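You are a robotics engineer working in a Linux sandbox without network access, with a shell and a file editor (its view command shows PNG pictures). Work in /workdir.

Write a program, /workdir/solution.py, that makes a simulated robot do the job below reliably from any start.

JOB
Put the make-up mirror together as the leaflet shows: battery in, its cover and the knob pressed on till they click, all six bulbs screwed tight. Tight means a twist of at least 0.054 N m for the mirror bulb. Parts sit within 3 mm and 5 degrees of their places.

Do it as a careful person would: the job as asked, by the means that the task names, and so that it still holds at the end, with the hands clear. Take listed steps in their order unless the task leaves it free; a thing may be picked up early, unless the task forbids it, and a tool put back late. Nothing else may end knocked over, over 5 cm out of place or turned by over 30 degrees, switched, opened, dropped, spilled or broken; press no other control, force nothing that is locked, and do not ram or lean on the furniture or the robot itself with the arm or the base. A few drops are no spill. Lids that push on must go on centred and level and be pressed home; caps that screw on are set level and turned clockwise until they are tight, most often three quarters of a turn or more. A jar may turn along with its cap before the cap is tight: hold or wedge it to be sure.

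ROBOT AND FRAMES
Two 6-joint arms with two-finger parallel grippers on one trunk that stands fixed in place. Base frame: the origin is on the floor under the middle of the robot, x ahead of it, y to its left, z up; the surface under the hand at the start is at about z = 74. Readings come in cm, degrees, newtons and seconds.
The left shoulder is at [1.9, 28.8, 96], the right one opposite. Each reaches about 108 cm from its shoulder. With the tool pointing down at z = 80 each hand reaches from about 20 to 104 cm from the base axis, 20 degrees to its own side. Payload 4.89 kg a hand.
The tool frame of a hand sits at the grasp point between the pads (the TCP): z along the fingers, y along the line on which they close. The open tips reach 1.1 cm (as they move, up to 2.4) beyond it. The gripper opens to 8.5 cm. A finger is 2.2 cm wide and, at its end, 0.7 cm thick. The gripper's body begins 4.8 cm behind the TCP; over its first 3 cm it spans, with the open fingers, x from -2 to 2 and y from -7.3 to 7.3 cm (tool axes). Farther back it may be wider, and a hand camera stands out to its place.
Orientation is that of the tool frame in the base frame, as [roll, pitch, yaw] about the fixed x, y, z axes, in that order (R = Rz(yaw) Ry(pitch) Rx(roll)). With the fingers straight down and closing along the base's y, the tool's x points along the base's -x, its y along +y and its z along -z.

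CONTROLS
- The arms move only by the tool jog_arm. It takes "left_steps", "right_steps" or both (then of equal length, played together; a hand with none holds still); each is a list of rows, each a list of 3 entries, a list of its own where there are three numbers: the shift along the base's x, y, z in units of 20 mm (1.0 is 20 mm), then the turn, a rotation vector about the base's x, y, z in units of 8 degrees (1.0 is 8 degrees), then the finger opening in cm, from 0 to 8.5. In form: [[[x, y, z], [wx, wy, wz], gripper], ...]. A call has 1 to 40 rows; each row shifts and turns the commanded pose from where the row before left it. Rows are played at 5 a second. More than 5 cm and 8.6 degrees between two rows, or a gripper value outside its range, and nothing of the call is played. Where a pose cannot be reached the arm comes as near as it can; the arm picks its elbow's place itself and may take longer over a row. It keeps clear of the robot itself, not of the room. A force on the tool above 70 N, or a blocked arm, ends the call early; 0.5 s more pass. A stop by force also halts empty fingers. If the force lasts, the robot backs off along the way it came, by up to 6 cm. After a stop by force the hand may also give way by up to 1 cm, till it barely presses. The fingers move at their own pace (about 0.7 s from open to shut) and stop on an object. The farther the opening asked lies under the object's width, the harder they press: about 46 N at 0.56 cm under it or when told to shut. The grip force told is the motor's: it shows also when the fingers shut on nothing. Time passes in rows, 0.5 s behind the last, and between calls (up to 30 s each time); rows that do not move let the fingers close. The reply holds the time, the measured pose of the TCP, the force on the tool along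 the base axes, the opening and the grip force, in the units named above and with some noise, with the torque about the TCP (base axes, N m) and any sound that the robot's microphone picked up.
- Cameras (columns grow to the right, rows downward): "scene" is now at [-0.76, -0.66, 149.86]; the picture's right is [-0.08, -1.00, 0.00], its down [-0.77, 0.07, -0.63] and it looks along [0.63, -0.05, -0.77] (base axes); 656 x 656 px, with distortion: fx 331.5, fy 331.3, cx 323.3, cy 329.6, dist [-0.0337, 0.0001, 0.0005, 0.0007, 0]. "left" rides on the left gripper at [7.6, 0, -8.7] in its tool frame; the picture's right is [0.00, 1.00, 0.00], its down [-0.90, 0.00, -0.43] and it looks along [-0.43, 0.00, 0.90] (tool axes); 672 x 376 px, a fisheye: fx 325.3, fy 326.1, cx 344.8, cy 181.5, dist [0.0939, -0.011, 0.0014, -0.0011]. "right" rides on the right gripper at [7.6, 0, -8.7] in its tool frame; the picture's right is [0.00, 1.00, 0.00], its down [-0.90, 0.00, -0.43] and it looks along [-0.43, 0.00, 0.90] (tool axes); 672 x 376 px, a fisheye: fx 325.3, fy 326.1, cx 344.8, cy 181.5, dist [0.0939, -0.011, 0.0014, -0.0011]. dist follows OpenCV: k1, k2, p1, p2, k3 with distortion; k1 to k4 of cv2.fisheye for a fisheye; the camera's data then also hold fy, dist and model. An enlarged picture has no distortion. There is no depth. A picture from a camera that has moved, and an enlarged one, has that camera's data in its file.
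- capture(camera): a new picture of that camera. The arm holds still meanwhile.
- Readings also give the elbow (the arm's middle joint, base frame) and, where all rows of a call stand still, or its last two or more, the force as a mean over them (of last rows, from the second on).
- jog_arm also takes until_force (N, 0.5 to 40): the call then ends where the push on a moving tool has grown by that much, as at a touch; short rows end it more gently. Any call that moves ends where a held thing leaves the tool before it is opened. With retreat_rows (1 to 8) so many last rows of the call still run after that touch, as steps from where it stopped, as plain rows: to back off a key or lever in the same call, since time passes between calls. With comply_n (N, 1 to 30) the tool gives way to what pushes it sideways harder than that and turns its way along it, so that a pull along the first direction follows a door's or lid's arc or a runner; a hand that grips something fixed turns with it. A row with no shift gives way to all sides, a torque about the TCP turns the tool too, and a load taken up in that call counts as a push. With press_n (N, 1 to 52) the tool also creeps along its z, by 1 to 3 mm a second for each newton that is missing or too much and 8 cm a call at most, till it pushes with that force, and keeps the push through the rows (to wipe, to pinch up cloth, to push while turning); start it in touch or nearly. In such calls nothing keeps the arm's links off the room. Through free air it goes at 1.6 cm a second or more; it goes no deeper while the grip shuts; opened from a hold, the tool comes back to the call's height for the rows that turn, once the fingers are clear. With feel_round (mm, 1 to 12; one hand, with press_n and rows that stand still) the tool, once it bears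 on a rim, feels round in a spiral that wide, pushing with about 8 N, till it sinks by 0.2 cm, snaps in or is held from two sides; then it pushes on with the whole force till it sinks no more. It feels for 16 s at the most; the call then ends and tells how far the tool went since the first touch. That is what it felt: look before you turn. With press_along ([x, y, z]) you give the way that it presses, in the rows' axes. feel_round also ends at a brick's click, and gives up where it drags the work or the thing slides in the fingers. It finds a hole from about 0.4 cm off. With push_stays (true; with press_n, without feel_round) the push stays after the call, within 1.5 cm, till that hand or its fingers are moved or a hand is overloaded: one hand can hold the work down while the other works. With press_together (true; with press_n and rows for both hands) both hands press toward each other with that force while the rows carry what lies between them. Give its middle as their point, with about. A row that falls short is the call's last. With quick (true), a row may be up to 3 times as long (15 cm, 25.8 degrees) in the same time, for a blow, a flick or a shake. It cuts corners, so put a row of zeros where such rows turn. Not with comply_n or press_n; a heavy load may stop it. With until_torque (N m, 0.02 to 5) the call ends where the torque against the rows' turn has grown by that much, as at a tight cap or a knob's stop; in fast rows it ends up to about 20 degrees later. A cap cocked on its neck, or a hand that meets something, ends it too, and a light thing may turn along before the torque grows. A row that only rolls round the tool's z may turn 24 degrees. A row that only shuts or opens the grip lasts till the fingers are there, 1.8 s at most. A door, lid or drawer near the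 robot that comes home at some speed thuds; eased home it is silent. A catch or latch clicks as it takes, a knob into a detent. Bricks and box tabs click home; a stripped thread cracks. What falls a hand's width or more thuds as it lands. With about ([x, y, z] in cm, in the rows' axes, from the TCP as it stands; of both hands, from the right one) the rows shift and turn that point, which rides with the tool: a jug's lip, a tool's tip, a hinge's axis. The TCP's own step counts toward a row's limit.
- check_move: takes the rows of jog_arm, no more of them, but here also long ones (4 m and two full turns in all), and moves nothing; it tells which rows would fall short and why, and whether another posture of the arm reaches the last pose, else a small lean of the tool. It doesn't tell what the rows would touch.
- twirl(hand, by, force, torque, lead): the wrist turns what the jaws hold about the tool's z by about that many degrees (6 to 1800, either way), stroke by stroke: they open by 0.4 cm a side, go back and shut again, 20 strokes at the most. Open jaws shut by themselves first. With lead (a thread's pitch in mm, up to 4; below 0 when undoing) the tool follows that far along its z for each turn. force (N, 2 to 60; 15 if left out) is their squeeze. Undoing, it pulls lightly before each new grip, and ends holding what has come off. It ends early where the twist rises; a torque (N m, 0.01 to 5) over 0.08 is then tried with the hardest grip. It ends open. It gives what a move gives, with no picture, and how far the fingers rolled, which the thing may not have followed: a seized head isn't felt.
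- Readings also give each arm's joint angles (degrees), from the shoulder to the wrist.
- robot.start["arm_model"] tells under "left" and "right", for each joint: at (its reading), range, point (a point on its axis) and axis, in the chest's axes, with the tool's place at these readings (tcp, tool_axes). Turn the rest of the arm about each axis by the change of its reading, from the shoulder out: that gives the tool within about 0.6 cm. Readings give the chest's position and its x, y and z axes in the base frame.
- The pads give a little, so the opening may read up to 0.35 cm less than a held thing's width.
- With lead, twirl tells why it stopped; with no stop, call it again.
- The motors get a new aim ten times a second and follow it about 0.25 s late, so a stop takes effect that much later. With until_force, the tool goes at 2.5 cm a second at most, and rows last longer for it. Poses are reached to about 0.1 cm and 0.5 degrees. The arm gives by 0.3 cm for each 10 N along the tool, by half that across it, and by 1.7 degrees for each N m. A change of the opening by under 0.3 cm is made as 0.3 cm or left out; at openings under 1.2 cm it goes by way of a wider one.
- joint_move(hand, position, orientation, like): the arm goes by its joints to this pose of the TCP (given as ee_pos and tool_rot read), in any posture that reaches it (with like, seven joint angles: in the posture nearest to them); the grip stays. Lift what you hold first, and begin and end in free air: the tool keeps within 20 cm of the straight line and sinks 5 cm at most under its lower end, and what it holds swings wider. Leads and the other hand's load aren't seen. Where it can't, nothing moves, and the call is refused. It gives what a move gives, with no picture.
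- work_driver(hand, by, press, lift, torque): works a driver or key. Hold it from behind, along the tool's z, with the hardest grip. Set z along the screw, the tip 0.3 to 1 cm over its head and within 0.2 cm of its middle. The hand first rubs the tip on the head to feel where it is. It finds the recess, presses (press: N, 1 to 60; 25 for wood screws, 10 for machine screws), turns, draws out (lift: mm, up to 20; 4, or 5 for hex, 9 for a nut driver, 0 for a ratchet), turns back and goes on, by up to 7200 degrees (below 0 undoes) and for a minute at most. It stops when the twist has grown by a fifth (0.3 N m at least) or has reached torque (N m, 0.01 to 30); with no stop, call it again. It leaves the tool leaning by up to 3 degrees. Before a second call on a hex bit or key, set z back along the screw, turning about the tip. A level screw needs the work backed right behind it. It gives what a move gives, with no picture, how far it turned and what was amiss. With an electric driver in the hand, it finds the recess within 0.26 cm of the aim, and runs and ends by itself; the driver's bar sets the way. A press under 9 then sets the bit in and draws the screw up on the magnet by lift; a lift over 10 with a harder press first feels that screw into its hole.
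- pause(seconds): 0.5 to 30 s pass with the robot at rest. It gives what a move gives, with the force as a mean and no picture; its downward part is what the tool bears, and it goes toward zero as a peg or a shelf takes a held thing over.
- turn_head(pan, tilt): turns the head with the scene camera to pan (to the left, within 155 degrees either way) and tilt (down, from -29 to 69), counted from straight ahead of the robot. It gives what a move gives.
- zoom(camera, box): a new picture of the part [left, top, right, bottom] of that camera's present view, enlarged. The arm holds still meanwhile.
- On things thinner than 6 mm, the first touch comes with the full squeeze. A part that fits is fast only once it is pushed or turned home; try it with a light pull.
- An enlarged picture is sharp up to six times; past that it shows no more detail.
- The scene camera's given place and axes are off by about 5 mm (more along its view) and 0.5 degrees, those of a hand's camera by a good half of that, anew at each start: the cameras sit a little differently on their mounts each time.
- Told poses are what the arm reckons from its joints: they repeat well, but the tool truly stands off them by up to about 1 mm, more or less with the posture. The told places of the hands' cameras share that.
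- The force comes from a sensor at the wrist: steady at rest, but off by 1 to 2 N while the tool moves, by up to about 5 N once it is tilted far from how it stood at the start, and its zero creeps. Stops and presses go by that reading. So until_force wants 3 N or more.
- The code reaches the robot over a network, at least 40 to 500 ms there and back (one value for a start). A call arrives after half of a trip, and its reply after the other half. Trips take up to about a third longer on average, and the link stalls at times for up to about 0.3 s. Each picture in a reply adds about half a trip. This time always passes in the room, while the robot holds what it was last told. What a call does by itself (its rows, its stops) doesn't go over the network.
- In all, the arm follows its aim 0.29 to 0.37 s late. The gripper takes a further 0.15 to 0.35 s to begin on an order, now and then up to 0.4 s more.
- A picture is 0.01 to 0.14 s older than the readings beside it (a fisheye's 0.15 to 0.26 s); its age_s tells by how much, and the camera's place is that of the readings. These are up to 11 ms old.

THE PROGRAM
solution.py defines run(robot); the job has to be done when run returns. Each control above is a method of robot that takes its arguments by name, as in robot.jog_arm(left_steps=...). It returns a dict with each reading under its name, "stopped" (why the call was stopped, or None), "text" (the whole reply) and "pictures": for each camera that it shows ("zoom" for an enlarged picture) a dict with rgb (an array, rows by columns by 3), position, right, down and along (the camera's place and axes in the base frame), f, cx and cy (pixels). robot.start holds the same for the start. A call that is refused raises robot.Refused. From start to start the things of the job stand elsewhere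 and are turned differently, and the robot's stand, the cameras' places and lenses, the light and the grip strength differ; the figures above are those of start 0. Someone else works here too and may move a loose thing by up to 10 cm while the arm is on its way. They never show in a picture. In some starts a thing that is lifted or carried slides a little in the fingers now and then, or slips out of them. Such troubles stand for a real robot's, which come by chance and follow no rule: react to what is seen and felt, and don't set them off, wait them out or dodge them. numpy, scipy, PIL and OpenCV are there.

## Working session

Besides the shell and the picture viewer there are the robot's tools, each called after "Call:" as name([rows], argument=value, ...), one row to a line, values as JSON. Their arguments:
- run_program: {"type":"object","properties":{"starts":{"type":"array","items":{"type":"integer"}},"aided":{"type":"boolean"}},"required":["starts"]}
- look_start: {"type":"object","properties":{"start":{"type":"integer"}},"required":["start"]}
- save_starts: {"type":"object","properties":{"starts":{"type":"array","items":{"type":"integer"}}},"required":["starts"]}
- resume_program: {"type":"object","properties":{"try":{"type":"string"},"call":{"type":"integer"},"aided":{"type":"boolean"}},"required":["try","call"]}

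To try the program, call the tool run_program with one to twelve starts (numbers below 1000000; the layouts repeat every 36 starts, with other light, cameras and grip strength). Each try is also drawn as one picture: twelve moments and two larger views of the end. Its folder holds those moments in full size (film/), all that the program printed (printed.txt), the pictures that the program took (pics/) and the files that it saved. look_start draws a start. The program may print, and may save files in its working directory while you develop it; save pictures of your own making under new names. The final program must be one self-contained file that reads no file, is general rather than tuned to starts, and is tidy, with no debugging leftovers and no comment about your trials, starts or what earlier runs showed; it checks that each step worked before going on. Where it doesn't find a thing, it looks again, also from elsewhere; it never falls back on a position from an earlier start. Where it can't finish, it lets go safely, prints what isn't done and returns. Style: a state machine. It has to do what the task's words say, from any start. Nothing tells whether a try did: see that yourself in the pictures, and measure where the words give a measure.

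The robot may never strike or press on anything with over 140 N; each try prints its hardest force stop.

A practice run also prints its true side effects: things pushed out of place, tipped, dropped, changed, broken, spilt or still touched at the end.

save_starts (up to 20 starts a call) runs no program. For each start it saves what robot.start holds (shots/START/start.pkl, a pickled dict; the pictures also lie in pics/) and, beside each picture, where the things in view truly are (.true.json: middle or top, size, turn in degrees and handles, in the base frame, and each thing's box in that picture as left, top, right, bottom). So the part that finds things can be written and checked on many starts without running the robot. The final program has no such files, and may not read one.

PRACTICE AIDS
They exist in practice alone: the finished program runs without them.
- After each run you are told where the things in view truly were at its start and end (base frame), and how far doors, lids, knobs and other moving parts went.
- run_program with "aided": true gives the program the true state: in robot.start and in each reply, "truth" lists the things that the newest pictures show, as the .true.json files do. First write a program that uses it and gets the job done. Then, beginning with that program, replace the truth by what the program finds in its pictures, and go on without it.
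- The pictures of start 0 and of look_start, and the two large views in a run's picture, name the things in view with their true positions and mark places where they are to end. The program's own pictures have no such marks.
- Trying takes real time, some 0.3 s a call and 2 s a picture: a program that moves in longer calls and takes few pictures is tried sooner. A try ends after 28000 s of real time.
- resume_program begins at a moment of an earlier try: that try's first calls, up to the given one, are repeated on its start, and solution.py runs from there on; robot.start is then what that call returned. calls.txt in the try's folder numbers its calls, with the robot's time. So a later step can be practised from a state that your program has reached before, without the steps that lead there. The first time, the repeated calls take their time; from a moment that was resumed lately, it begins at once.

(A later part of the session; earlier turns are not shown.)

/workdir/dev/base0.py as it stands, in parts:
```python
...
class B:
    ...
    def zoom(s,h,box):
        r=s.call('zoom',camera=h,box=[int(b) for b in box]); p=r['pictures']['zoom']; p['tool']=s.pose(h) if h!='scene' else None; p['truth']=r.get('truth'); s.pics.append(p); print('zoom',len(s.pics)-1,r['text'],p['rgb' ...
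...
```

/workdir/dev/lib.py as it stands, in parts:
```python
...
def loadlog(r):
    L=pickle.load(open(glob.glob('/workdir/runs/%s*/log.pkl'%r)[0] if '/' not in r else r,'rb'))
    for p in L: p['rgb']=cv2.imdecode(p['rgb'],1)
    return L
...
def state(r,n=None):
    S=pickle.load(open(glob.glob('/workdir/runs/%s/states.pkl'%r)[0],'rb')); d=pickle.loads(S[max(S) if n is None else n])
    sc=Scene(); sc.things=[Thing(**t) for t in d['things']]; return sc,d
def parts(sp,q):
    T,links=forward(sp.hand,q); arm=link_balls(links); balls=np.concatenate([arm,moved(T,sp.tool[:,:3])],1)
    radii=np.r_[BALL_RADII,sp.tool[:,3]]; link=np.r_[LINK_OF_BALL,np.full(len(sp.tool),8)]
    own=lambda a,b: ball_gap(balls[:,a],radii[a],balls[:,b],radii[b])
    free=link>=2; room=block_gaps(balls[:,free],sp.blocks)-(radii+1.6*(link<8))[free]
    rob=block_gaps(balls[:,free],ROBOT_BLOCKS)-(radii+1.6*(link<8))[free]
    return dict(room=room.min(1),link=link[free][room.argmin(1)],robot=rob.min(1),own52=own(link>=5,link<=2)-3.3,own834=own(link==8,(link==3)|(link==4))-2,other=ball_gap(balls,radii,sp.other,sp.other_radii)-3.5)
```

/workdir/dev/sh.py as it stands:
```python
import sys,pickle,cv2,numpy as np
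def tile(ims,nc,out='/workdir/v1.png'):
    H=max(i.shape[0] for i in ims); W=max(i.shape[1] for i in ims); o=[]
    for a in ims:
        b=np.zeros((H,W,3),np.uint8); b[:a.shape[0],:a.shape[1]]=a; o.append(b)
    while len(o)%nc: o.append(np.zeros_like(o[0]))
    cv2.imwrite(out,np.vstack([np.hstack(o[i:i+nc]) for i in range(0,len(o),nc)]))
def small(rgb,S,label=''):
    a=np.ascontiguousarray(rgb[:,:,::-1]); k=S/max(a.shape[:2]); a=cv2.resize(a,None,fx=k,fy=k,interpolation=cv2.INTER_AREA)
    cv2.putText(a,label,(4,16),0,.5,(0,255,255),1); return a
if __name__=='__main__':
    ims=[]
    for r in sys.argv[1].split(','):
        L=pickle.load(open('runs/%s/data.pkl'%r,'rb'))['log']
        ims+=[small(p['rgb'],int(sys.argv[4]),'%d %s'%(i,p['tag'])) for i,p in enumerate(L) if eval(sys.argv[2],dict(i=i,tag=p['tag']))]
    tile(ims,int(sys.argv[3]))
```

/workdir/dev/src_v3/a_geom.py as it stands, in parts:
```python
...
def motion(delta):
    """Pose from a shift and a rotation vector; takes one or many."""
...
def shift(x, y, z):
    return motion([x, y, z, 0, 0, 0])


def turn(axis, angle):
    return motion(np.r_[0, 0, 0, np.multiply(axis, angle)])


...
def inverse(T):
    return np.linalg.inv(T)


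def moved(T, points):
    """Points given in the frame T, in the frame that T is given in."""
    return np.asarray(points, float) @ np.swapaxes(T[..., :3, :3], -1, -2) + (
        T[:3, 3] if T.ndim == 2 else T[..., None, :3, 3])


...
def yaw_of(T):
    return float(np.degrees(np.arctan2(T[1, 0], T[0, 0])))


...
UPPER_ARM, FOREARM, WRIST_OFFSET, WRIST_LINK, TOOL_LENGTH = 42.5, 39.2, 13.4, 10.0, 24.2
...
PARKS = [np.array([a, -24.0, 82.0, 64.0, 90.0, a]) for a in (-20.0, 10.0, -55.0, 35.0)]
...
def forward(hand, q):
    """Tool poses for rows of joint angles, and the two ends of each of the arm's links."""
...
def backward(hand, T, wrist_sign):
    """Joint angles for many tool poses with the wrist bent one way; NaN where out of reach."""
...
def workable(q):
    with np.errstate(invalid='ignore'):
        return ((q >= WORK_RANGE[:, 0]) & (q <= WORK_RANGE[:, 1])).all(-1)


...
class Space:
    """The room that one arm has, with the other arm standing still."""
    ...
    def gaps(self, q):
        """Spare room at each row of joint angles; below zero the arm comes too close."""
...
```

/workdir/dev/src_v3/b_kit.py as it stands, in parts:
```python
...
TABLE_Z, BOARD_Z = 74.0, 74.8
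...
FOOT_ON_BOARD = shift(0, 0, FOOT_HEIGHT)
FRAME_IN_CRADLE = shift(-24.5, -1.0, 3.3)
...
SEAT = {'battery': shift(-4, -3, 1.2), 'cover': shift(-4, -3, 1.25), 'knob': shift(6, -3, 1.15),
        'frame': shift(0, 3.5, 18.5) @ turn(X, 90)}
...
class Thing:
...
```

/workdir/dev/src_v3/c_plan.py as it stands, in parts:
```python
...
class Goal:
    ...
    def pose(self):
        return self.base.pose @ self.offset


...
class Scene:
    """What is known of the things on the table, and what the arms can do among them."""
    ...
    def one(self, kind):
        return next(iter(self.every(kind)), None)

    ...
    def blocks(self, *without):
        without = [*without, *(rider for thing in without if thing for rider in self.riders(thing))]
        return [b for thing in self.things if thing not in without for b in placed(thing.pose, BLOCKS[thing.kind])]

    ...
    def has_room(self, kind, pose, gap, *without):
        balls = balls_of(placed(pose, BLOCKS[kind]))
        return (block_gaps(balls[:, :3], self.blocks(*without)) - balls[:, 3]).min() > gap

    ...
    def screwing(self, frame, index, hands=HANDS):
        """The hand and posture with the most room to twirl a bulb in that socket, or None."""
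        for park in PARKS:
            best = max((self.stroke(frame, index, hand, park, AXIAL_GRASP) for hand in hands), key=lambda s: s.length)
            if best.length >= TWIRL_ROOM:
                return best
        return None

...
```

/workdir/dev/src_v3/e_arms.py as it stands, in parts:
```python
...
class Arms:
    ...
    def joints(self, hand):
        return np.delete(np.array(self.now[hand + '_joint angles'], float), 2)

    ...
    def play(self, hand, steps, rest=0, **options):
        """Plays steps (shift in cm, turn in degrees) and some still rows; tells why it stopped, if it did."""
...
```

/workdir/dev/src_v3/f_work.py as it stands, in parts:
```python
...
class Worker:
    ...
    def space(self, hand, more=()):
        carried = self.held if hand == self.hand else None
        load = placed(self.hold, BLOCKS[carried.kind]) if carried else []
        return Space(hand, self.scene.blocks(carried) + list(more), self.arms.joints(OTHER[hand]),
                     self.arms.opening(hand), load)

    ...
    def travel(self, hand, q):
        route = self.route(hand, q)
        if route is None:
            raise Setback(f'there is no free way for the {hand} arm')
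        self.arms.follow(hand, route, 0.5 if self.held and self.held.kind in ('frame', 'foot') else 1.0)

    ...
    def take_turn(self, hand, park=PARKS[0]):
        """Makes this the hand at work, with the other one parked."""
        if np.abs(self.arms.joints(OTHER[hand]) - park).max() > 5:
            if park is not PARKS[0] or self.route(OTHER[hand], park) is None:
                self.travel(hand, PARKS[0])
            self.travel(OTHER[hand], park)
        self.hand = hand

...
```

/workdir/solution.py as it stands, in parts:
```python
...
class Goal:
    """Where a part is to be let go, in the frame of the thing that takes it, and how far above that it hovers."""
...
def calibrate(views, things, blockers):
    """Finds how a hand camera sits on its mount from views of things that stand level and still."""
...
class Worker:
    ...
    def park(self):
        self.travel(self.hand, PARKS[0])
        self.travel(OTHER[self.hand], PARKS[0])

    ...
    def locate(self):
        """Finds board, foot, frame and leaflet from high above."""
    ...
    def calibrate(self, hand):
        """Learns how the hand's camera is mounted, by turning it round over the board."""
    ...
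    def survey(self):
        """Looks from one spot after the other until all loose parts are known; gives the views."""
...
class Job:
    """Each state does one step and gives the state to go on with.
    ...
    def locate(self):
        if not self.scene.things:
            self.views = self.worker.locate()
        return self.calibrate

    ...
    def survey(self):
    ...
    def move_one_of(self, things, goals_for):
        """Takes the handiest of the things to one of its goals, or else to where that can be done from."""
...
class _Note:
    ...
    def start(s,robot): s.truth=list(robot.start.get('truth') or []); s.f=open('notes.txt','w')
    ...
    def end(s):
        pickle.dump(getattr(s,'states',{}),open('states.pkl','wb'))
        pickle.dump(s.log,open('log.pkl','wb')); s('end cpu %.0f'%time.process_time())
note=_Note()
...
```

```bash
cd /workdir; cat > /tmp/t23.py <<'E'
import sys
exec(open('/workdir/dev/lib.py').read())
W=motion([(0,0,0.6,2,1,0),(0,0,0.6,-2,-1,0),(0,0,-0.6,0,0,0)])
L=[(-90,*p) for p in ((44.5,18),(44.5,13),(49.5,13),(54.5,18),(54.5,13),(49.5,18),(54.5,53),(49.5,58),(49.5,53),(44.5,58),(44.5,53),(54.5,58))]
L+=[(-135,*p) for p in ((79.6,2.5),(90.2,13.1),(83.1,20.1),(83.1,13.1),(83.1,6),(79.6,9.5),(83.1,-1.1),(86.7,16.6),(86.7,2.5))]
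for yaw,fx,fy in L[int(sys.argv[1])::2]:
    t=time.time()
    sc=Scene(); board=shift(fx,fy,74.8)@turn(Z,yaw)
    sc.things+=[Thing('board',board),Thing('foot',board@FOOT_ON_BOARD),Thing('frame',board@FRAME_IN_CRADLE),Thing('leaflet',board@shift(-2,25,-.8))]
    foot=sc.one('foot')
    ok=lambda F,Ws: all(sc.screwing(F@SEAT['frame']@w,i) for w in Ws for i in (1,3,0,5,2,4))
    e='plain %s strict %s'%(ok(foot.pose,[np.eye(4)]),ok(foot.pose,W))
    if 'strict False' in e:
        found=[]
        for angle,(x,y) in product((0,10,-10,24,-24),[(0,4.2),(2,3.7),(-2,3.7),(3.5,2.3),(-3.5,2.3),(4.2,0),(-4.2,0),(0,-4.2),(0,0)]):
            F=board@FOOT_ON_BOARD@shift(x,y,0)@turn(Z,angle)
            if sc.has_room('foot',shift(0,0,0.8)@F,0.2,foot) and ok(F,[np.eye(4)]):
                found.append((x,y,angle,'S' if ok(F,W) else '-'))
                if sum(f[3]=='S' for f in found)>=3: break
        e+=' '+str(found)
    print(yaw,fx,fy,e,'%.0fs'%(time.time()-t),flush=True)
E
(python /tmp/t23.py 0 > /tmp/o0 & python /tmp/t23.py 1 > /tmp/o1; wait); cat /tmp/o0 /tmp/o1 | sort
```

```text
-135 79.6 2.5 plain True strict True 1s
-135 79.6 9.5 plain True strict True 1s
-135 83.1 -1.1 plain True strict True 1s
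-135 83.1 13.1 plain True strict True 1s
-135 83.1 20.1 plain True strict True 1s
-135 83.1 6 plain True strict True 1s
-135 86.7 16.6 plain True strict True 1s
-135 86.7 2.5 plain True strict True 1s
-135 90.2 13.1 plain True strict True 1s
-90 44.5 13 plain True strict False [(0, 4.2, 0, 'S'), (2, 3.7, 0, 'S'), (-2, 3.7, 0, 'S')] 3s
-90 44.5 18 plain False strict False [(2, 3.7, 0, 'S'), (3.5, 2.3, 0, 'S'), (0, 4.2, 10, 'S')] 4s
-90 44.5 53 plain False strict False [] 1s
-90 44.5 58 plain False strict False [(0, 4.2, -24, 'S'), (2, 3.7, -24, 'S')] 2s
-90 49.5 13 plain True strict True 1s
-90 49.5 18 plain False strict False [(0, 4.2, 0, 'S'), (2, 3.7, 0, 'S'), (-2, 3.7, 0, '-'), (3.5, 2.3, 0, 'S')] 4s
-90 49.5 53 plain False strict False [] 2s
-90 49.5 58 plain False strict False [(0, 4.2, 0, '-'), (0, 4.2, 10, '-'), (0, 0, -24, 'S')] 2s
-90 54.5 13 plain True strict True 1s
-90 54.5 18 plain True strict True 1s
-90 54.5 53 plain False strict False [(0, 4.2, 0, 'S'), (2, 3.7, 0, 'S'), (-2, 3.7, 0, 'S')] 2s
-90 54.5 58 plain True strict False [(0, 4.2, 0, 'S'), (2, 3.7, 0, 'S'), (-2, 3.7, 0, 'S')] 2s
```

```bash
cd /workdir; cat dev/build.sh; cat > dev/x4.py <<'E'

def run(robot):
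    note.start(robot); job = Job(robot); w = note.worker = job.worker
    try:
        job.locate(); job.calibrate(); job.survey()
        sc = w.scene; foot = sc.one('foot'); board = sc.one('board')
        goals = [Goal(board, FOOT_ON_BOARD @ shift(x, y, 0) @ turn(Z, a)) for a in (45, -45) for x, y in ((0, -8), (2, -8), (0, 7), (3, -9), (0, 0))]
        goals = [g for g in goals if sc.has_room('foot', shift(0, 0, 0.8) @ g.pose, 0.2, foot)]
        print(len(goals), job.move_one_of([foot], lambda _: goals[:1]))
        w.park()
    finally: note.end()
E
dev/build.sh; cat dev/x4.py >> solution.py; python -c "import ast;ast.parse(open('solution.py').read())"
```

```text
#!/bin/bash
cd /workdir
if [ "$1" = final ]; then cat dev/src/*.py | grep -v '# DEV$' > solution.py; else cat dev/src/*.py dev/note.py > solution.py; fi
python -m py_compile solution.py && wc -l solution.py
2201 solution.py
```

Call:
run_program(starts=[14], aided=true)

```text
start 14: the program ran to its end; ended at 128 s after 59 calls; force stops 0; side effects: none; picture: runs/024_start14/film.png
truly, at the start (base frame, cm): mirror battery middle [38.1, 48.7, 75.8], turned 138.0 degrees; mirror frame middle [45.0, 82.5, 78.7], turned -90.0 degrees; battery cover middle [33.0, 34.4, 76.0], turned 14.0 degrees; dimmer knob middle [37.8, 64.0, 75.6], turned -84.0 degrees; mirror bulb middle [33.7, 57.4, 76.5], turned 118.0 degrees; mirror bulb middle [52.9, 30.2, 76.5], turned 114.0 degrees; mirror bulb middle [40.5, 22.1, 75.7], turned -114.0 degrees; mirror bulb middle [53.0, 39.2, 76.5], turned 67.0 degrees; mirror bulb middle [49.9, 20.3, 75.5], turned -79.0 degrees; mirror bulb middle [72.0, 25.2, 75.7], turned 153.0 degrees; mirror foot middle [49.5, 58.0, 77.4], turned -90.0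 degrees; mirror parts board middle [45.5, 59.0, 76.0], turned -90.0 degrees; mirror leaflet middle [75.4, 61.1, 87.3], turned -93.0 degrees
truly, at the end (base frame, cm): mirror battery middle [38.1, 48.7, 75.8], turned 138.0 degrees; mirror frame middle [45.0, 82.5, 78.7], turned -90.0 degrees; battery cover middle [33.0, 34.4, 76.0], turned 14.0 degrees; dimmer knob middle [37.8, 64.0, 75.6], turned -84.0 degrees; mirror bulb middle [33.0, 57.8, 76.5], turned 148.0 degrees; mirror bulb middle [52.8, 30.9, 76.5], turned 98.0 degrees; mirror bulb middle [40.5, 22.1, 75.7], turned -121.0 degrees; mirror bulb middle [53.1, 40.0, 76.5], turned 86.0 degrees; mirror bulb middle [49.9, 20.3, 75.5], turned -79.0 degrees; mirror bulb middle [72.0, 25.2, 75.7], turned 153.0 degrees
2 True
```

```bash
cd /workdir; tail -8 runs/024_start14/notes.txt | cut -c1-200; ls runs/024_start14/film; python - <<'E'
import cv2
a=cv2.imread('/workdir/runs/024_start14/film.png'); print(a.shape); h=a.shape[0]
cv2.imwrite('/workdir/v1.png',cv2.resize(a[h//2:],None,fx=0.7,fy=0.7,interpolation=cv2.INTER_AREA))
E
```

```text
94 c43 again foot 0.90 [-0.01 -0.01 0.00 0.00 0.00 -0.02] |foo err [0.03 -0.01 -0.00] tilt 0/0 #15
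101 c46 gripped foot 3.08 38.20 [-2.20 0.20 3.40]
103 c48 held foot 0.87 0.88 [0.00 0.02 -0.03 0.03 0.10 0.16] [0.02 0.03 -0.06 -0.04 0.10 0.10] |foo err [0.06 0.00 -0.02] tilt 0/0 |foo err [0.07 0.01 0.01] tilt 0/0 #16
109 c50 held foot 0.88 0.88 [-0.03 0.02 0.01 -0.06 -0.05 -0.02] [-0.03 0.02 0.02 -0.04 -0.07 0.00] |foo err [0.00 0.03 0.09] tilt 0/0 |foo err [0.00 0.02 0.08] tilt 0/0 #17
114 c54 above [-1.30 -0.70 -14.10] |foo err [0.06 -0.02 0.02] tilt 0/0
117 c55 lowered 0.04 [-0.70 -0.50 -12.60] [] |foo err [0.04 0.09 0.05] tilt 0/0
121 c57 let go [-1.30 -0.20 -0.40] [] |foo err [0.03 -0.02 -0.00] tilt 0/0
128 c59 end cpu 19
00_0s.png
01_20s.png
02_26s.png
03_39s.png
04_48s.png
05_59s.png
06_64s.png
07_78s.png
08_92s.png
09_109s.png
10_117s.png
11_128s.png
(1000, 1280, 3)
```

View /workdir/v1.png

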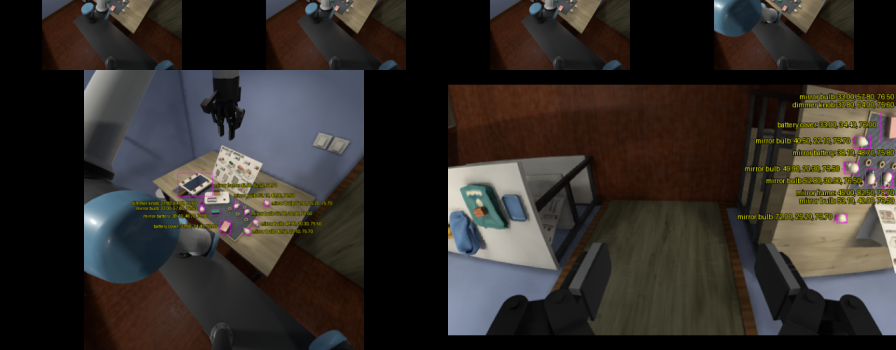

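```bash
cd /workdir; python - <<'E'
exec(open('/workdir/dev/lib.py').read())
sc,d=state('024_start14')
print(inverse(sc.one('board').pose)@sc.one('foot').pose, sc.one('foot').pose[:3,3], yaw_of(sc.one('foot').pose))
E
```

```text
[[ 0.71 -0.71  0.    0.  ]
 [ 0.71  0.71  0.    0.  ]
 [ 0.    0.    1.    1.6 ]
 [ 0.    0.    0.    1.  ]] [49.53 57.98 76.4 ] -44.898896492121445
```

```bash
cd /workdir; cat > /tmp/t24.py <<'E'
import sys
exec(open('/workdir/dev/lib.py').read())
W=motion([(0,0,0.6,2,1,0),(0,0,0.6,-2,-1,0),(0,0,-0.6,0,0,0)])
L=[(-90,*p) for p in ((44.5,53),(49.5,53),(39.5,58),(39.5,18),(39.5,53),(44.5,23),(49.5,48),(44.5,48))]
for yaw,fx,fy in L[int(sys.argv[1])::2]:
    t=time.time()
    sc=Scene(); board=shift(fx,fy,74.8)@turn(Z,yaw)
    sc.things+=[Thing('board',board),Thing('foot',board@FOOT_ON_BOARD),Thing('frame',board@FRAME_IN_CRADLE),Thing('leaflet',board@shift(-2,25,-.8))]
    foot=sc.one('foot')
    ok=lambda F,Ws: all(sc.screwing(F@SEAT['frame']@w,i) for w in Ws for i in (1,3,0,5,2,4))
    found=[]
    for angle,(x,y) in product((0,14,-14,27,-27,40,-40,55,-55,70,-70),[(0,4.5),(2,4),(-2,4),(3.5,2.8),(-3.5,2.8),(4.2,0),(-4.2,0),(0,-4.2),(0,0),(0,2),(-2,2),(-1,3)]):
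        F=board@FOOT_ON_BOARD@shift(x,y,0)@turn(Z,angle)
        if sc.has_room('foot',shift(0,0,0.8)@F,0.2,foot) and ok(F,[np.eye(4)]):
            found.append((x,y,angle,'S' if ok(F,W) else '-'))
            if sum(f[3]=='S' for f in found)>=4: break
    print(yaw,fx,fy,found,'%.0fs'%(time.time()-t),flush=True)
E
(python /tmp/t24.py 0 > /tmp/o0 & python /tmp/t24.py 1 > /tmp/o1; wait); cat /tmp/o0 /tmp/o1 | sort
```

```text
-90 39.5 18 [(3.5, 2.8, 0, '-'), (0, 4.5, 14, '-'), (2, 4, 14, '-'), (0, 2, 14, '-'), (-1, 3, 14, '-'), (0, 4.5, 27, '-'), (2, 4, 27, '-'), (3.5, 2.8, 27, '-'), (0, -4.2, 27, '-'), (0, 0, 27, '-'), (0, 2, 27, '-'), (0, 4.5, 40, '-'), (2, 4, 40, '-'), (3.5, 2.8, 40, '-'), (4.2, 0, 40, '-'), (0, -4.2, 40, '-'), (0, 0, 40, '-'), (0, 2, 40, '-'), (2, 4, 55, 'S'), (4.2, 0, 55, '-'), (0, -4.2, 55, '-'), (0, 0, 55, '-'), (0, 2, 55, 'S'), (-1, 3, 55, 'S'), (0, 4.5, 70, 'S')] 12s
-90 39.5 53 [(2, 4, -55, 'S'), (0, 2, -55, 'S'), (-1, 3, -55, 'S'), (0, 4.5, 70, 'S')] 7s
-90 39.5 58 [(0, 4.5, -40, 'S'), (2, 4, -40, 'S'), (0, 2, -40, 'S'), (2, 4, -55, 'S')] 5s
-90 44.5 23 [(0, 4.5, 14, 'S'), (2, 4, 14, 'S'), (0, 0, 14, '-'), (0, 2, 14, '-'), (-1, 3, 14, '-'), (0, 4.5, 27, 'S'), (2, 4, 27, 'S')] 8s
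-90 44.5 48 [(0, 4.5, -40, 'S'), (2, 4, 55, 'S'), (4.2, 0, 55, 'S'), (0, 2, 55, 'S')] 7s
-90 44.5 53 [(0, 4.5, -27, '-'), (0, 4.5, -40, 'S'), (2, 4, -40, 'S'), (0, 2, -40, 'S'), (2, 4, 55, 'S')] 6s
-90 49.5 48 [(0, 4.5, 40, 'S'), (2, 4, 40, 'S'), (3.5, 2.8, 40, 'S'), (0, 4.5, -40, 'S')] 8s
-90 49.5 53 [(0, 0, -27, '-'), (0, 4.5, 40, '-'), (2, 4, 40, '-'), (0, 4.5, -40, 'S'), (2, 4, -40, 'S'), (3.5, 2.8, -40, 'S'), (0, 0, -40, 'S')] 7s
```

```bash
cd /workdir; sed -n 122,133p runs/023_start38/notes.txt | cut -c1-330; python - <<'E'
exec(open('/workdir/dev/lib.py').read())
L=loadlog('023_start38')
for k in (56,57,58,59):
    p=L[k]; print(k,p.get('label'),p['hand'],p['tool'][:3,3],p['tool'][:3,2])
sc,d=state('023_start38',262)
print(d.keys())
fr=sc.one('frame'); foot=sc.one('foot')
hold=d['hold']
for drop in (0.9,0.3,0.14,0):
    T=foot.pose@shift(0,0,drop)@SEAT['frame']@inverse(hold)
    for sign in (1,-1):
        q=backward('right',T,sign)
        if workable(q).all():
            sp=Space('right',sc.blocks(fr),PARKS[0],4.0); P=parts(sp,q); print(drop,sign,q.round(0),{a:v.round(2) for a,v in P.items()})
            _,links=forward('right',q); print('elbow',links[4][0],'wrist',links[4][1], 'board frame', moved(inverse(sc.one('board').pose),links[4][1]))
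E
```

```text
568 c244 take frame right 2.16 0.25 1.00 -20.00 seat
584 c248 again frame 0.87 [0.11 -0.11 0.00 0.00 0.00 0.03] |fra err [0.07 -0.05 -0.00] tilt 0/0 #55
594 c253 gripped frame 3.98 39.60 [-0.40 -0.30 0.10]
596 c255 held frame 0.79 0.79 [-0.02 -0.03 -0.01 -0.04 0.03 0.02] [-0.01 -0.03 -0.02 -0.04 -0.03 -0.00] |fra err [0.03 -0.07 0.07] tilt 0/0 |fra err [0.05 -0.06 0.07] tilt 0/0 #56
605 c257 held frame 0.78 0.79 [0.03 0.01 0.04 -0.01 -0.13 0.05] [0.02 0.01 0.05 -0.01 -0.12 0.06] |fra err [0.02 -0.08 0.03] tilt 90/90 |fra err [0.03 -0.08 0.01] tilt 90/90 #57
611 c261 above [-0.10 -0.70 -2.90] |fra err [0.04 -0.04 0.04] tilt 90/90
614 c262 lowered 2.81 [0.40 -0.10 -2.90] [] |fra err [0.06 -0.08 0.01] tilt 90/89
618 c263 stopped stopped in row 2 (right hand): the arm was blocked (forearm on something outside); the commanded pose is now the measured one []
618 c263 felt 0.14 [0.07 0.06 0.14 -0.15 -0.65 0.19] [-3.80 -1.30 -1.20] [] |fra err [-0.02 -0.01 0.04] tilt 91/90
624 c266 let go [0.80 -0.40 0.60] [] |fra err [0.10 0.06 -0.00] tilt 90/89
624 c267 placed frame 0.75 0.00 [0.18 0.05 0.00 -0.27 0.30 0.16] |fra err [0.26 -0.01 0.00] tilt 90/89 #58
624 c267 take bulb left 1.40 1.40 1.00 -20.00 ('ring', 5)
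56 None right [35.28 37.44 80.85] [-0.34  0.   -0.94]
57 None right [52.77 12.94 86.44] [ 0.94  0.   -0.35]
58 None right [49.58 13.06 83.48] [ 0.94  0.   -0.34]
59 None left [ 47.56 -18.11  84.46] [ 0.    0.12 -0.99]
dict_keys(['things', 'mount', 'jaws', 'hand', 'held', 'hold', 'width', 'lens'])
0.9 1 [[  53.   59.   96.  213.  139. -155.]] {'room': array([0.65]), 'link': array([8]), 'robot': array([5.14]), 'own52': array([20.88]), 'own834': array([2.97]), 'other': array([8.33])}
elbow [[ 27.13 -12.27 117.83]] wrist [[37.11  1.22 82.41]] board frame [[ 11.79 -12.38   7.61]]
0.9 -1 [[  53.   50.   77.    6. -139.   25.]] {'room': array([0.65]), 'link': array([8]), 'robot': array([5.4]), 'own52': array([26.82]), 'own834': array([-1.31]), 'other': array([8.33])}
elbow [[ 24.86 -15.34 123.2 ]] wrist [[43.39  9.7  99.4 ]] board frame [[ 3.32 -6.09 24.6 ]]
0.3 1 [[  53.   60.   95.  213.  139. -155.]] {'room': array([0.05]), 'link': array([8]), 'robot': array([5.05]), 'own52': array([20.81]), 'own834': array([2.97]), 'other': array([8.45])}
elbow [[ 27.29 -12.05 117.36]] wrist [[37.11  1.22 81.81]] board frame [[ 11.79 -12.38   7.01]]
0.3 -1 [[  53.   51.   77.    6. -139.   25.]] {'room': array([0.05]), 'link': array([8]), 'robot': array([5.4]), 'own52': array([26.81]), 'own834': array([-1.31]), 'other': array([8.45])}
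elbow [[ 25.   -15.14 122.91]] wrist [[43.39  9.7  98.8 ]] board frame [[ 3.32 -6.09 24.  ]]
0.14 1 [[  53.   60.   95.  213.  139. -155.]] {'room': array([-0.11]), 'link': array([8]), 'robot': array([5.04]), 'own52': array([20.79]), 'own834': array([2.97]), 'other': array([8.49])}
elbow [[ 27.34 -11.99 117.24]] wrist [[37.11  1.22 81.65]] board frame [[ 11.79 -12.38   6.85]]
0.14 -1 [[  53.   51.   77.    6. -139.   25.]] {'room': array([-0.11]), 'link': array([8]), 'robot': array([5.4]), 'own52': array([26.81]), 'own834': array([-1.31]), 'other': array([8.49])}
elbow [[ 25.04 -15.09 122.83]] wrist [[43.39  9.7  98.64]] board frame [[ 3.32 -6.09 23.84]]
0 1 [[  53.   60.   95.  213.  139. -155.]] {'room': array([-0.25]), 'link': array([8]), 'robot': array([5.03]), 'own52': array([20.78]), 'own834': array([2.97]), 'other': array([8.52])}
elbow [[ 27.37 -11.94 117.13]] wrist [[37.11  1.22 81.51]] board frame [[ 11.79 -12.38   6.71]]
0 -1 [[  53.   51.   77.    6. -139.   25.]] {'room': array([-0.25]), 'link': array([8]), 'robot': array([5.4]), 'own52': array([26.8]), 'own834': array([-1.31]), 'other': array([8.52])}
elbow [[ 25.08 -15.05 122.77]] wrist [[43.39  9.7  98.5 ]] board frame [[ 3.32 -6.09 23.7 ]]
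```

```bash
cd /workdir; ls runs/023_start38/film; sed -n 258,268p runs/023_start38/calls.txt | cut -c1-250; python - <<'E'
exec(open('/workdir/dev/lib.py').read())
sc,d=state('023_start38',262)
for t in sc.things: print(t.kind,t.place,t.pose[:3,3], moved(inverse(sc.one('board').pose),t.pose[:3,3]))
E
grep -h "blocked" runs/*/notes.txt | cut -c1-160 | sort | uniq | head
```

```text
00_0s.png
01_53s.png
02_93s.png
03_159s.png
04_259s.png
05_407s.png
06_566s.png
07_795s.png
08_995s.png
09_1241s.png
10_1457s.png
11_1770s.png
258 607.7 s jog_arm
259 608.9 s jog_arm
260 610.2 s jog_arm
261 611.5 s jog_arm
262 614.3 s jog_arm
263 618.7 s jog_arm
264 619.9 s jog_arm
265 622.2 s jog_arm
266 624.8 s jog_arm
267 625.1 s capture
268 634.4 s jog_arm
board None [49.47 13.04 74.8 ] [-0.  0.  0.]
foot None [49.42 13.02 76.4 ] [ 0.02 -0.06  1.6 ]
frame None [48.57 37.44 78.1 ] [-24.41  -0.85   3.3 ]
leaflet None [75.49 13.32 74.  ] [-0.23 26.02 -0.8 ]
cover seat [46.42 17.02 77.65] [-3.99 -3.04  2.85]
battery seat [46.42 17.02 77.6 ] [-3.99 -3.04  2.8 ]
bulb ('ring', 0) [56.07 -2.47 78.65] [15.52  6.57  3.85]
bulb ('ring', 3) [47.42 -2.55 78.65] [15.58 -2.08  3.85]
bulb ('ring', 4) [ 47.46 -10.02  78.65] [23.05 -2.06  3.85]
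knob seat [46.4   7.02 77.55] [ 6.01 -3.08  2.75]
bulb ('ring', 2) [ 56.12 -17.48  78.65] [30.53  6.59  3.85]
bulb ('ring', 5) [ 47.54 -17.47  78.65] [30.5  -2.    3.85]
bulb None [64.51  1.62 75.87] [11.45 15.01  1.07]
618 c263 stopped stopped in row 2 (right hand): the arm was blocked (forearm on something outside); the commanded pose is now the measured one []
```

```bash
cd /workdir; cat > solution.py <<'E'
import numpy as np
def run(robot):
    s = robot.start
    print(s['text'][:900])
    print(s['right_joint angles'], s['right_elbow'], s['right_ee_pos'], s['right_tool_rot'])
    robot.turn_head(pan=5, tilt=62)
    robot.capture(camera='scene')
    robot.zoom(camera='scene', box=[150, 150, 500, 500])
E
```

```text
(no output)
```

Call:
resume_program(try="023_start38", call=263, aided=true)

```text
start 38: the program ran to its end; ended at 621 s after 3 calls; force stops 0; side effects: vanity board is still touched; vanity frame is still touched; picture: runs/025_start38/film.png
truly, at the start (base frame, cm): mirror battery middle [31.9, 1.5, 75.8], turned -114.0 degrees; mirror frame middle [45.0, 37.5, 78.7], turned -90.0 degrees; battery cover middle [40.5, -13.5, 76.0], turned -105.0 degrees; dimmer knob middle [32.7, 10.8, 75.6], turned -179.0 degrees; mirror bulb middle [33.1, -10.0, 76.5], turned -108.0 degrees; mirror bulb middle [36.9, -21.5, 76.5], turned 30.0 degrees; mirror bulb middle [52.9, -12.0, 76.5], turned -7.0 degrees; mirror bulb middle [60.7, 4.2, 76.5], turned -62.0 degrees; mirror bulb middle [58.8, -12.0, 76.5], turned 113.0 degrees; mirror bulb middle [60.0, -20.5, 76.5], turned -106.0 degrees; mirror leaflet middle [75.8, 13.5, 87.3], turned -91.0 degrees; mirror foot middle [49.5, 13.0, 77.4], turned -90.0 degrees;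 mirror parts board middle [45.5, 14.0, 76.0], turned -90.0 degrees
truly, at the end (base frame, cm): mirror battery middle [46.5, 17.0, 77.6], turned -90.0 degrees; mirror frame middle [52.3, 13.1, 91.8], turned -90.0 degrees; battery cover middle [46.5, 17.0, 77.7], turned -90.0 degrees; dimmer knob middle [46.5, 7.0, 77.5], turned -170.0 degrees; mirror bulb middle [47.5, -2.5, 77.8], turned -31.0 degrees; mirror bulb middle [47.5, -10.1, 77.8], turned -62.0 degrees; mirror bulb middle [56.0, -2.5, 77.8], turned -164.0 degrees; mirror bulb middle [64.4, 0.8, 75.5], turned 14.0 degrees; mirror bulb middle [47.6, -17.5, 77.8], turned 52.0 degrees; mirror bulb middle [56.0, -17.5, 77.8], turned 154.0 degrees; mirror foot middle [49.5, 13.0, 77.4], turned -90.0 degrees; mirror parts board middle [45.5, 14.0, 76.0], turned -90.0 degrees; mirror leaflet middle [75.8, 13.5, 87.3], turned -91.0 degrees
clock: 618.7
left_ee_pos: [37.32, 39.12, 132.59]
left_tool_rot: [178.1, 5.7, 179.8]
left_ft_force: [-0.2, 0.2, 0.4]
left_mean force: [0.32, 0.05, 0.37]
left_wrist_torque: [-0.04, -0.01, 0.01]
left_opening: 8.5
left_gripper_force: 0.1
left_joint angles: [-20.1, -24.0, 0.0, 82.0, 64.0, 89.8, -20.2]
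left_elbow: [-9.99, 35.42, 134.81]
right_ee_pos: [52.84, 13.05, 82.09]
right_tool_rot: [179.6, -70.4, 0.5]
right_ft_force: [-3.8, -1.3, -1.2]
right_mean force: [0.59, -1.39, -2.05]
right_wrist_torque: [-0.07, 0.28, 0.0]
right_opening: 3.98
right_gripper_force: 39.3
right_joint angles: [53.5, 60.2, 0.0, 94.9, 214.2, 139.2, -155.8]
right_elbow: [27.41, -11.9, 117.11]
right joints allow a turn about the tool's z of: [330.0, -20.0]
the right tool went since the first touch: [0.07, 0.03, -2.63]
the right forearm leant on something, up to 77 N
chest position: [-0.03, -0.01, 96.01]
chest axes: [[1.0, 0
[53.5, 60.2, 0.0, 94.9, 214.2, 139.2, -155.8] [27.41, -11.9, 117.11] [52.84, 13.05, 82.09] [179.6, -70.4, 0.5]
```

```bash
cd /workdir; ls runs/025_start38/pics; python - <<'E'
import cv2,glob,numpy as np
f=sorted(glob.glob('/workdir/runs/025_start38/pics/*.png')); ims=[cv2.imread(x) for x in f[-2:]]
a=cv2.imread('/workdir/runs/025_start38/film.png')[600:,:640]
ims=[cv2.resize(i,(600,600)) for i in ims]+[cv2.resize(a,(960,600))[:,130:830]]
cv2.imwrite('/workdir/v1.png',np.hstack(ims))
E
```

```text
311_scene.json
311_scene.png
312_zoom.json
312_zoom.png
```

View /workdir/v1.png

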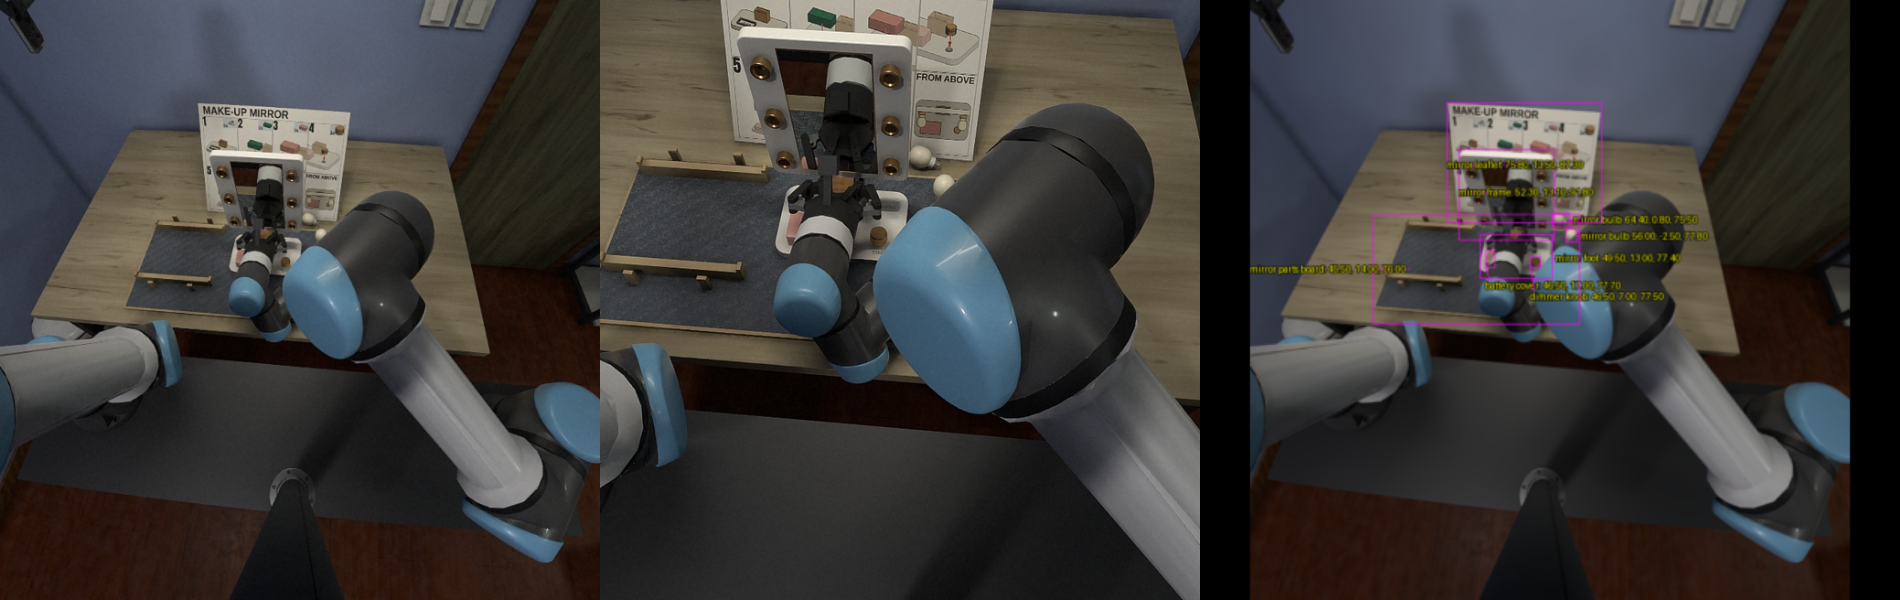

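```bash
cd /workdir; cat > dev/x5.py <<'E'

def run(robot):
    note.start(robot); job = Job(robot); w = note.worker = job.worker; arms = w.arms
    try:
        job.locate()
        hand = 'left'; w.take_turn(hand)
        for out, pitch in ((42, 90), (42, 0), (42, 45), (42, -60), (56, 90), (70, 90), (70, 0), (70, 135)):
            up = TABLE_Z + 10.0 + max(0, -np.cos(np.radians(pitch))) * 10 - 96
            bend = np.arccos((out ** 2 + up ** 2 - UPPER_ARM ** 2 - FOREARM ** 2) / (2 * UPPER_ARM * FOREARM))
            lift = np.arctan2(out, up) - np.arctan2(FOREARM * np.sin(bend), UPPER_ARM + FOREARM * np.cos(bend))
            lift, bend = np.degrees([lift, bend]); nod = lift + bend + 90 - pitch
            sp = w.space(hand); best = None
            for swing, wag, roll in product(range(-50, 20, 3), (30, -30, 60, -60, 90, -90, 120, -120), (0, 90, -90)):
                q = np.array([swing, lift, bend, nod, wag, roll], float)
                if not workable(q): continue
                T, links = forward(hand, q); p, k = links[4][1][0], links[5][1][0]
                if not all(35 < a[0] < 88 and 40 < a[1] < 66 and (a[1] > 57 or a[0] > 68) for a in (p, k)): continue
                g = sp.gaps(q)[0]
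                score = min(g, 3) + 0.05 * min(T[0, 2, 3], 100)
                if g > 1 and T[0, 2, 3] > 88 and (best is None or score > best[0]): best = score, q
            if best is None:
                print(out, pitch, 'no posture'); continue
            try: w.travel(hand, best[1])
            except Setback as s:
                print(out, pitch, s); continue
            hit = None
            for i in range(32):
                arms.play(hand, (0, 0, -0.2, 0, 0, 0), 1)
                lines = [l for l in arms.now['text'].splitlines() if 'leant' in l or 'blocked' in l]
                if lines or arms.now['stopped']:
                    hit = lines, arms.now['stopped']; break
            q = arms.joints(hand); T, links = forward(hand, q)
            print(out, pitch, 'fore pitch %.0f' % (q[1] + q[2]), 'wrist', (links[4][1][0] - (0, 0, 74)).round(2), 'knee', (links[5][1][0] - (0, 0, 74)).round(1), 'centre %.1f' % (links[7][0][0][2] - 74), hit)
            arms.play(hand, [(0, 0, 1.5, 0, 0, 0)] * 5, 1)
        w.park()
    finally: note.end()
E
dev/build.sh; cat dev/x5.py >> solution.py; python -c "import ast;ast.parse(open('solution.py').read())"
```

```text
2201 solution.py
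```

Call:
run_program(starts=[38], aided=true)

```text
start 38: the program ran to its end; ended at 83 s after 48 calls; force stops 0; side effects: none; picture: runs/026_start38/film.png
truly, at the start (base frame, cm): mirror battery middle [31.9, 1.5, 75.8], turned -114.0 degrees; mirror frame middle [45.0, 37.5, 78.7], turned -90.0 degrees; battery cover middle [40.5, -13.5, 76.0], turned -105.0 degrees; dimmer knob middle [32.7, 10.8, 75.6], turned -179.0 degrees; mirror bulb middle [33.1, -10.0, 76.5], turned -108.0 degrees; mirror bulb middle [36.9, -21.5, 76.5], turned 30.0 degrees; mirror bulb middle [52.9, -12.0, 76.5], turned -7.0 degrees; mirror bulb middle [60.7, 4.2, 76.5], turned -62.0 degrees; mirror bulb middle [58.8, -12.0, 76.5], turned 113.0 degrees; mirror bulb middle [60.0, -20.5, 76.5], turned -106.0 degrees; mirror leaflet middle [75.8, 13.5, 87.3], turned -91.0 degrees; mirror foot middle [49.5, 13.0, 77.4], turned -90.0 degrees; mirror parts board middle [45.5, 14.0, 76.0], turned -90.0 degrees
truly, at the end (base frame, cm): mirror battery middle [31.9, 1.5, 75.8], turned -114.0 degrees; mirror frame middle [45.0, 37.5, 78.7], turned -90.0 degrees; battery cover middle [40.5, -13.5, 76.0], turned -105.0 degrees; dimmer knob middle [32.7, 10.8, 75.6], turned -179.0 degrees; mirror bulb middle [33.1, -10.0, 76.5], turned -108.0 degrees; mirror bulb middle [36.9, -21.5, 76.5], turned 30.0 degrees; mirror bulb middle [52.9, -12.0, 76.5], turned -7.0 degrees; mirror bulb middle [60.7, 4.2, 76.5], turned -62.0 degrees; mirror bulb middle [58.8, -12.0, 76.5], turned 113.0 degrees; mirror bulb middle [60.0, -20.5, 76.5], turned -106.0 degrees
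42 90 no posture
42 0 no posture
42 45 no posture
42 -60 no posture
56 90 no posture
70 90 fore pitch 133 wrist [71.87 65.36  6.54] knee [76.  54.1  6.5] centre 4.2 (['the left forearm leant on something, up to 9 N'], None)
70 0 fore pitch 132 wrist [72.1  65.31  6.47] knee [76.2 54.   6.5] centre 16.5 (['the left forearm leant on something, up to 12 N'], None)
70 135 no posture
```

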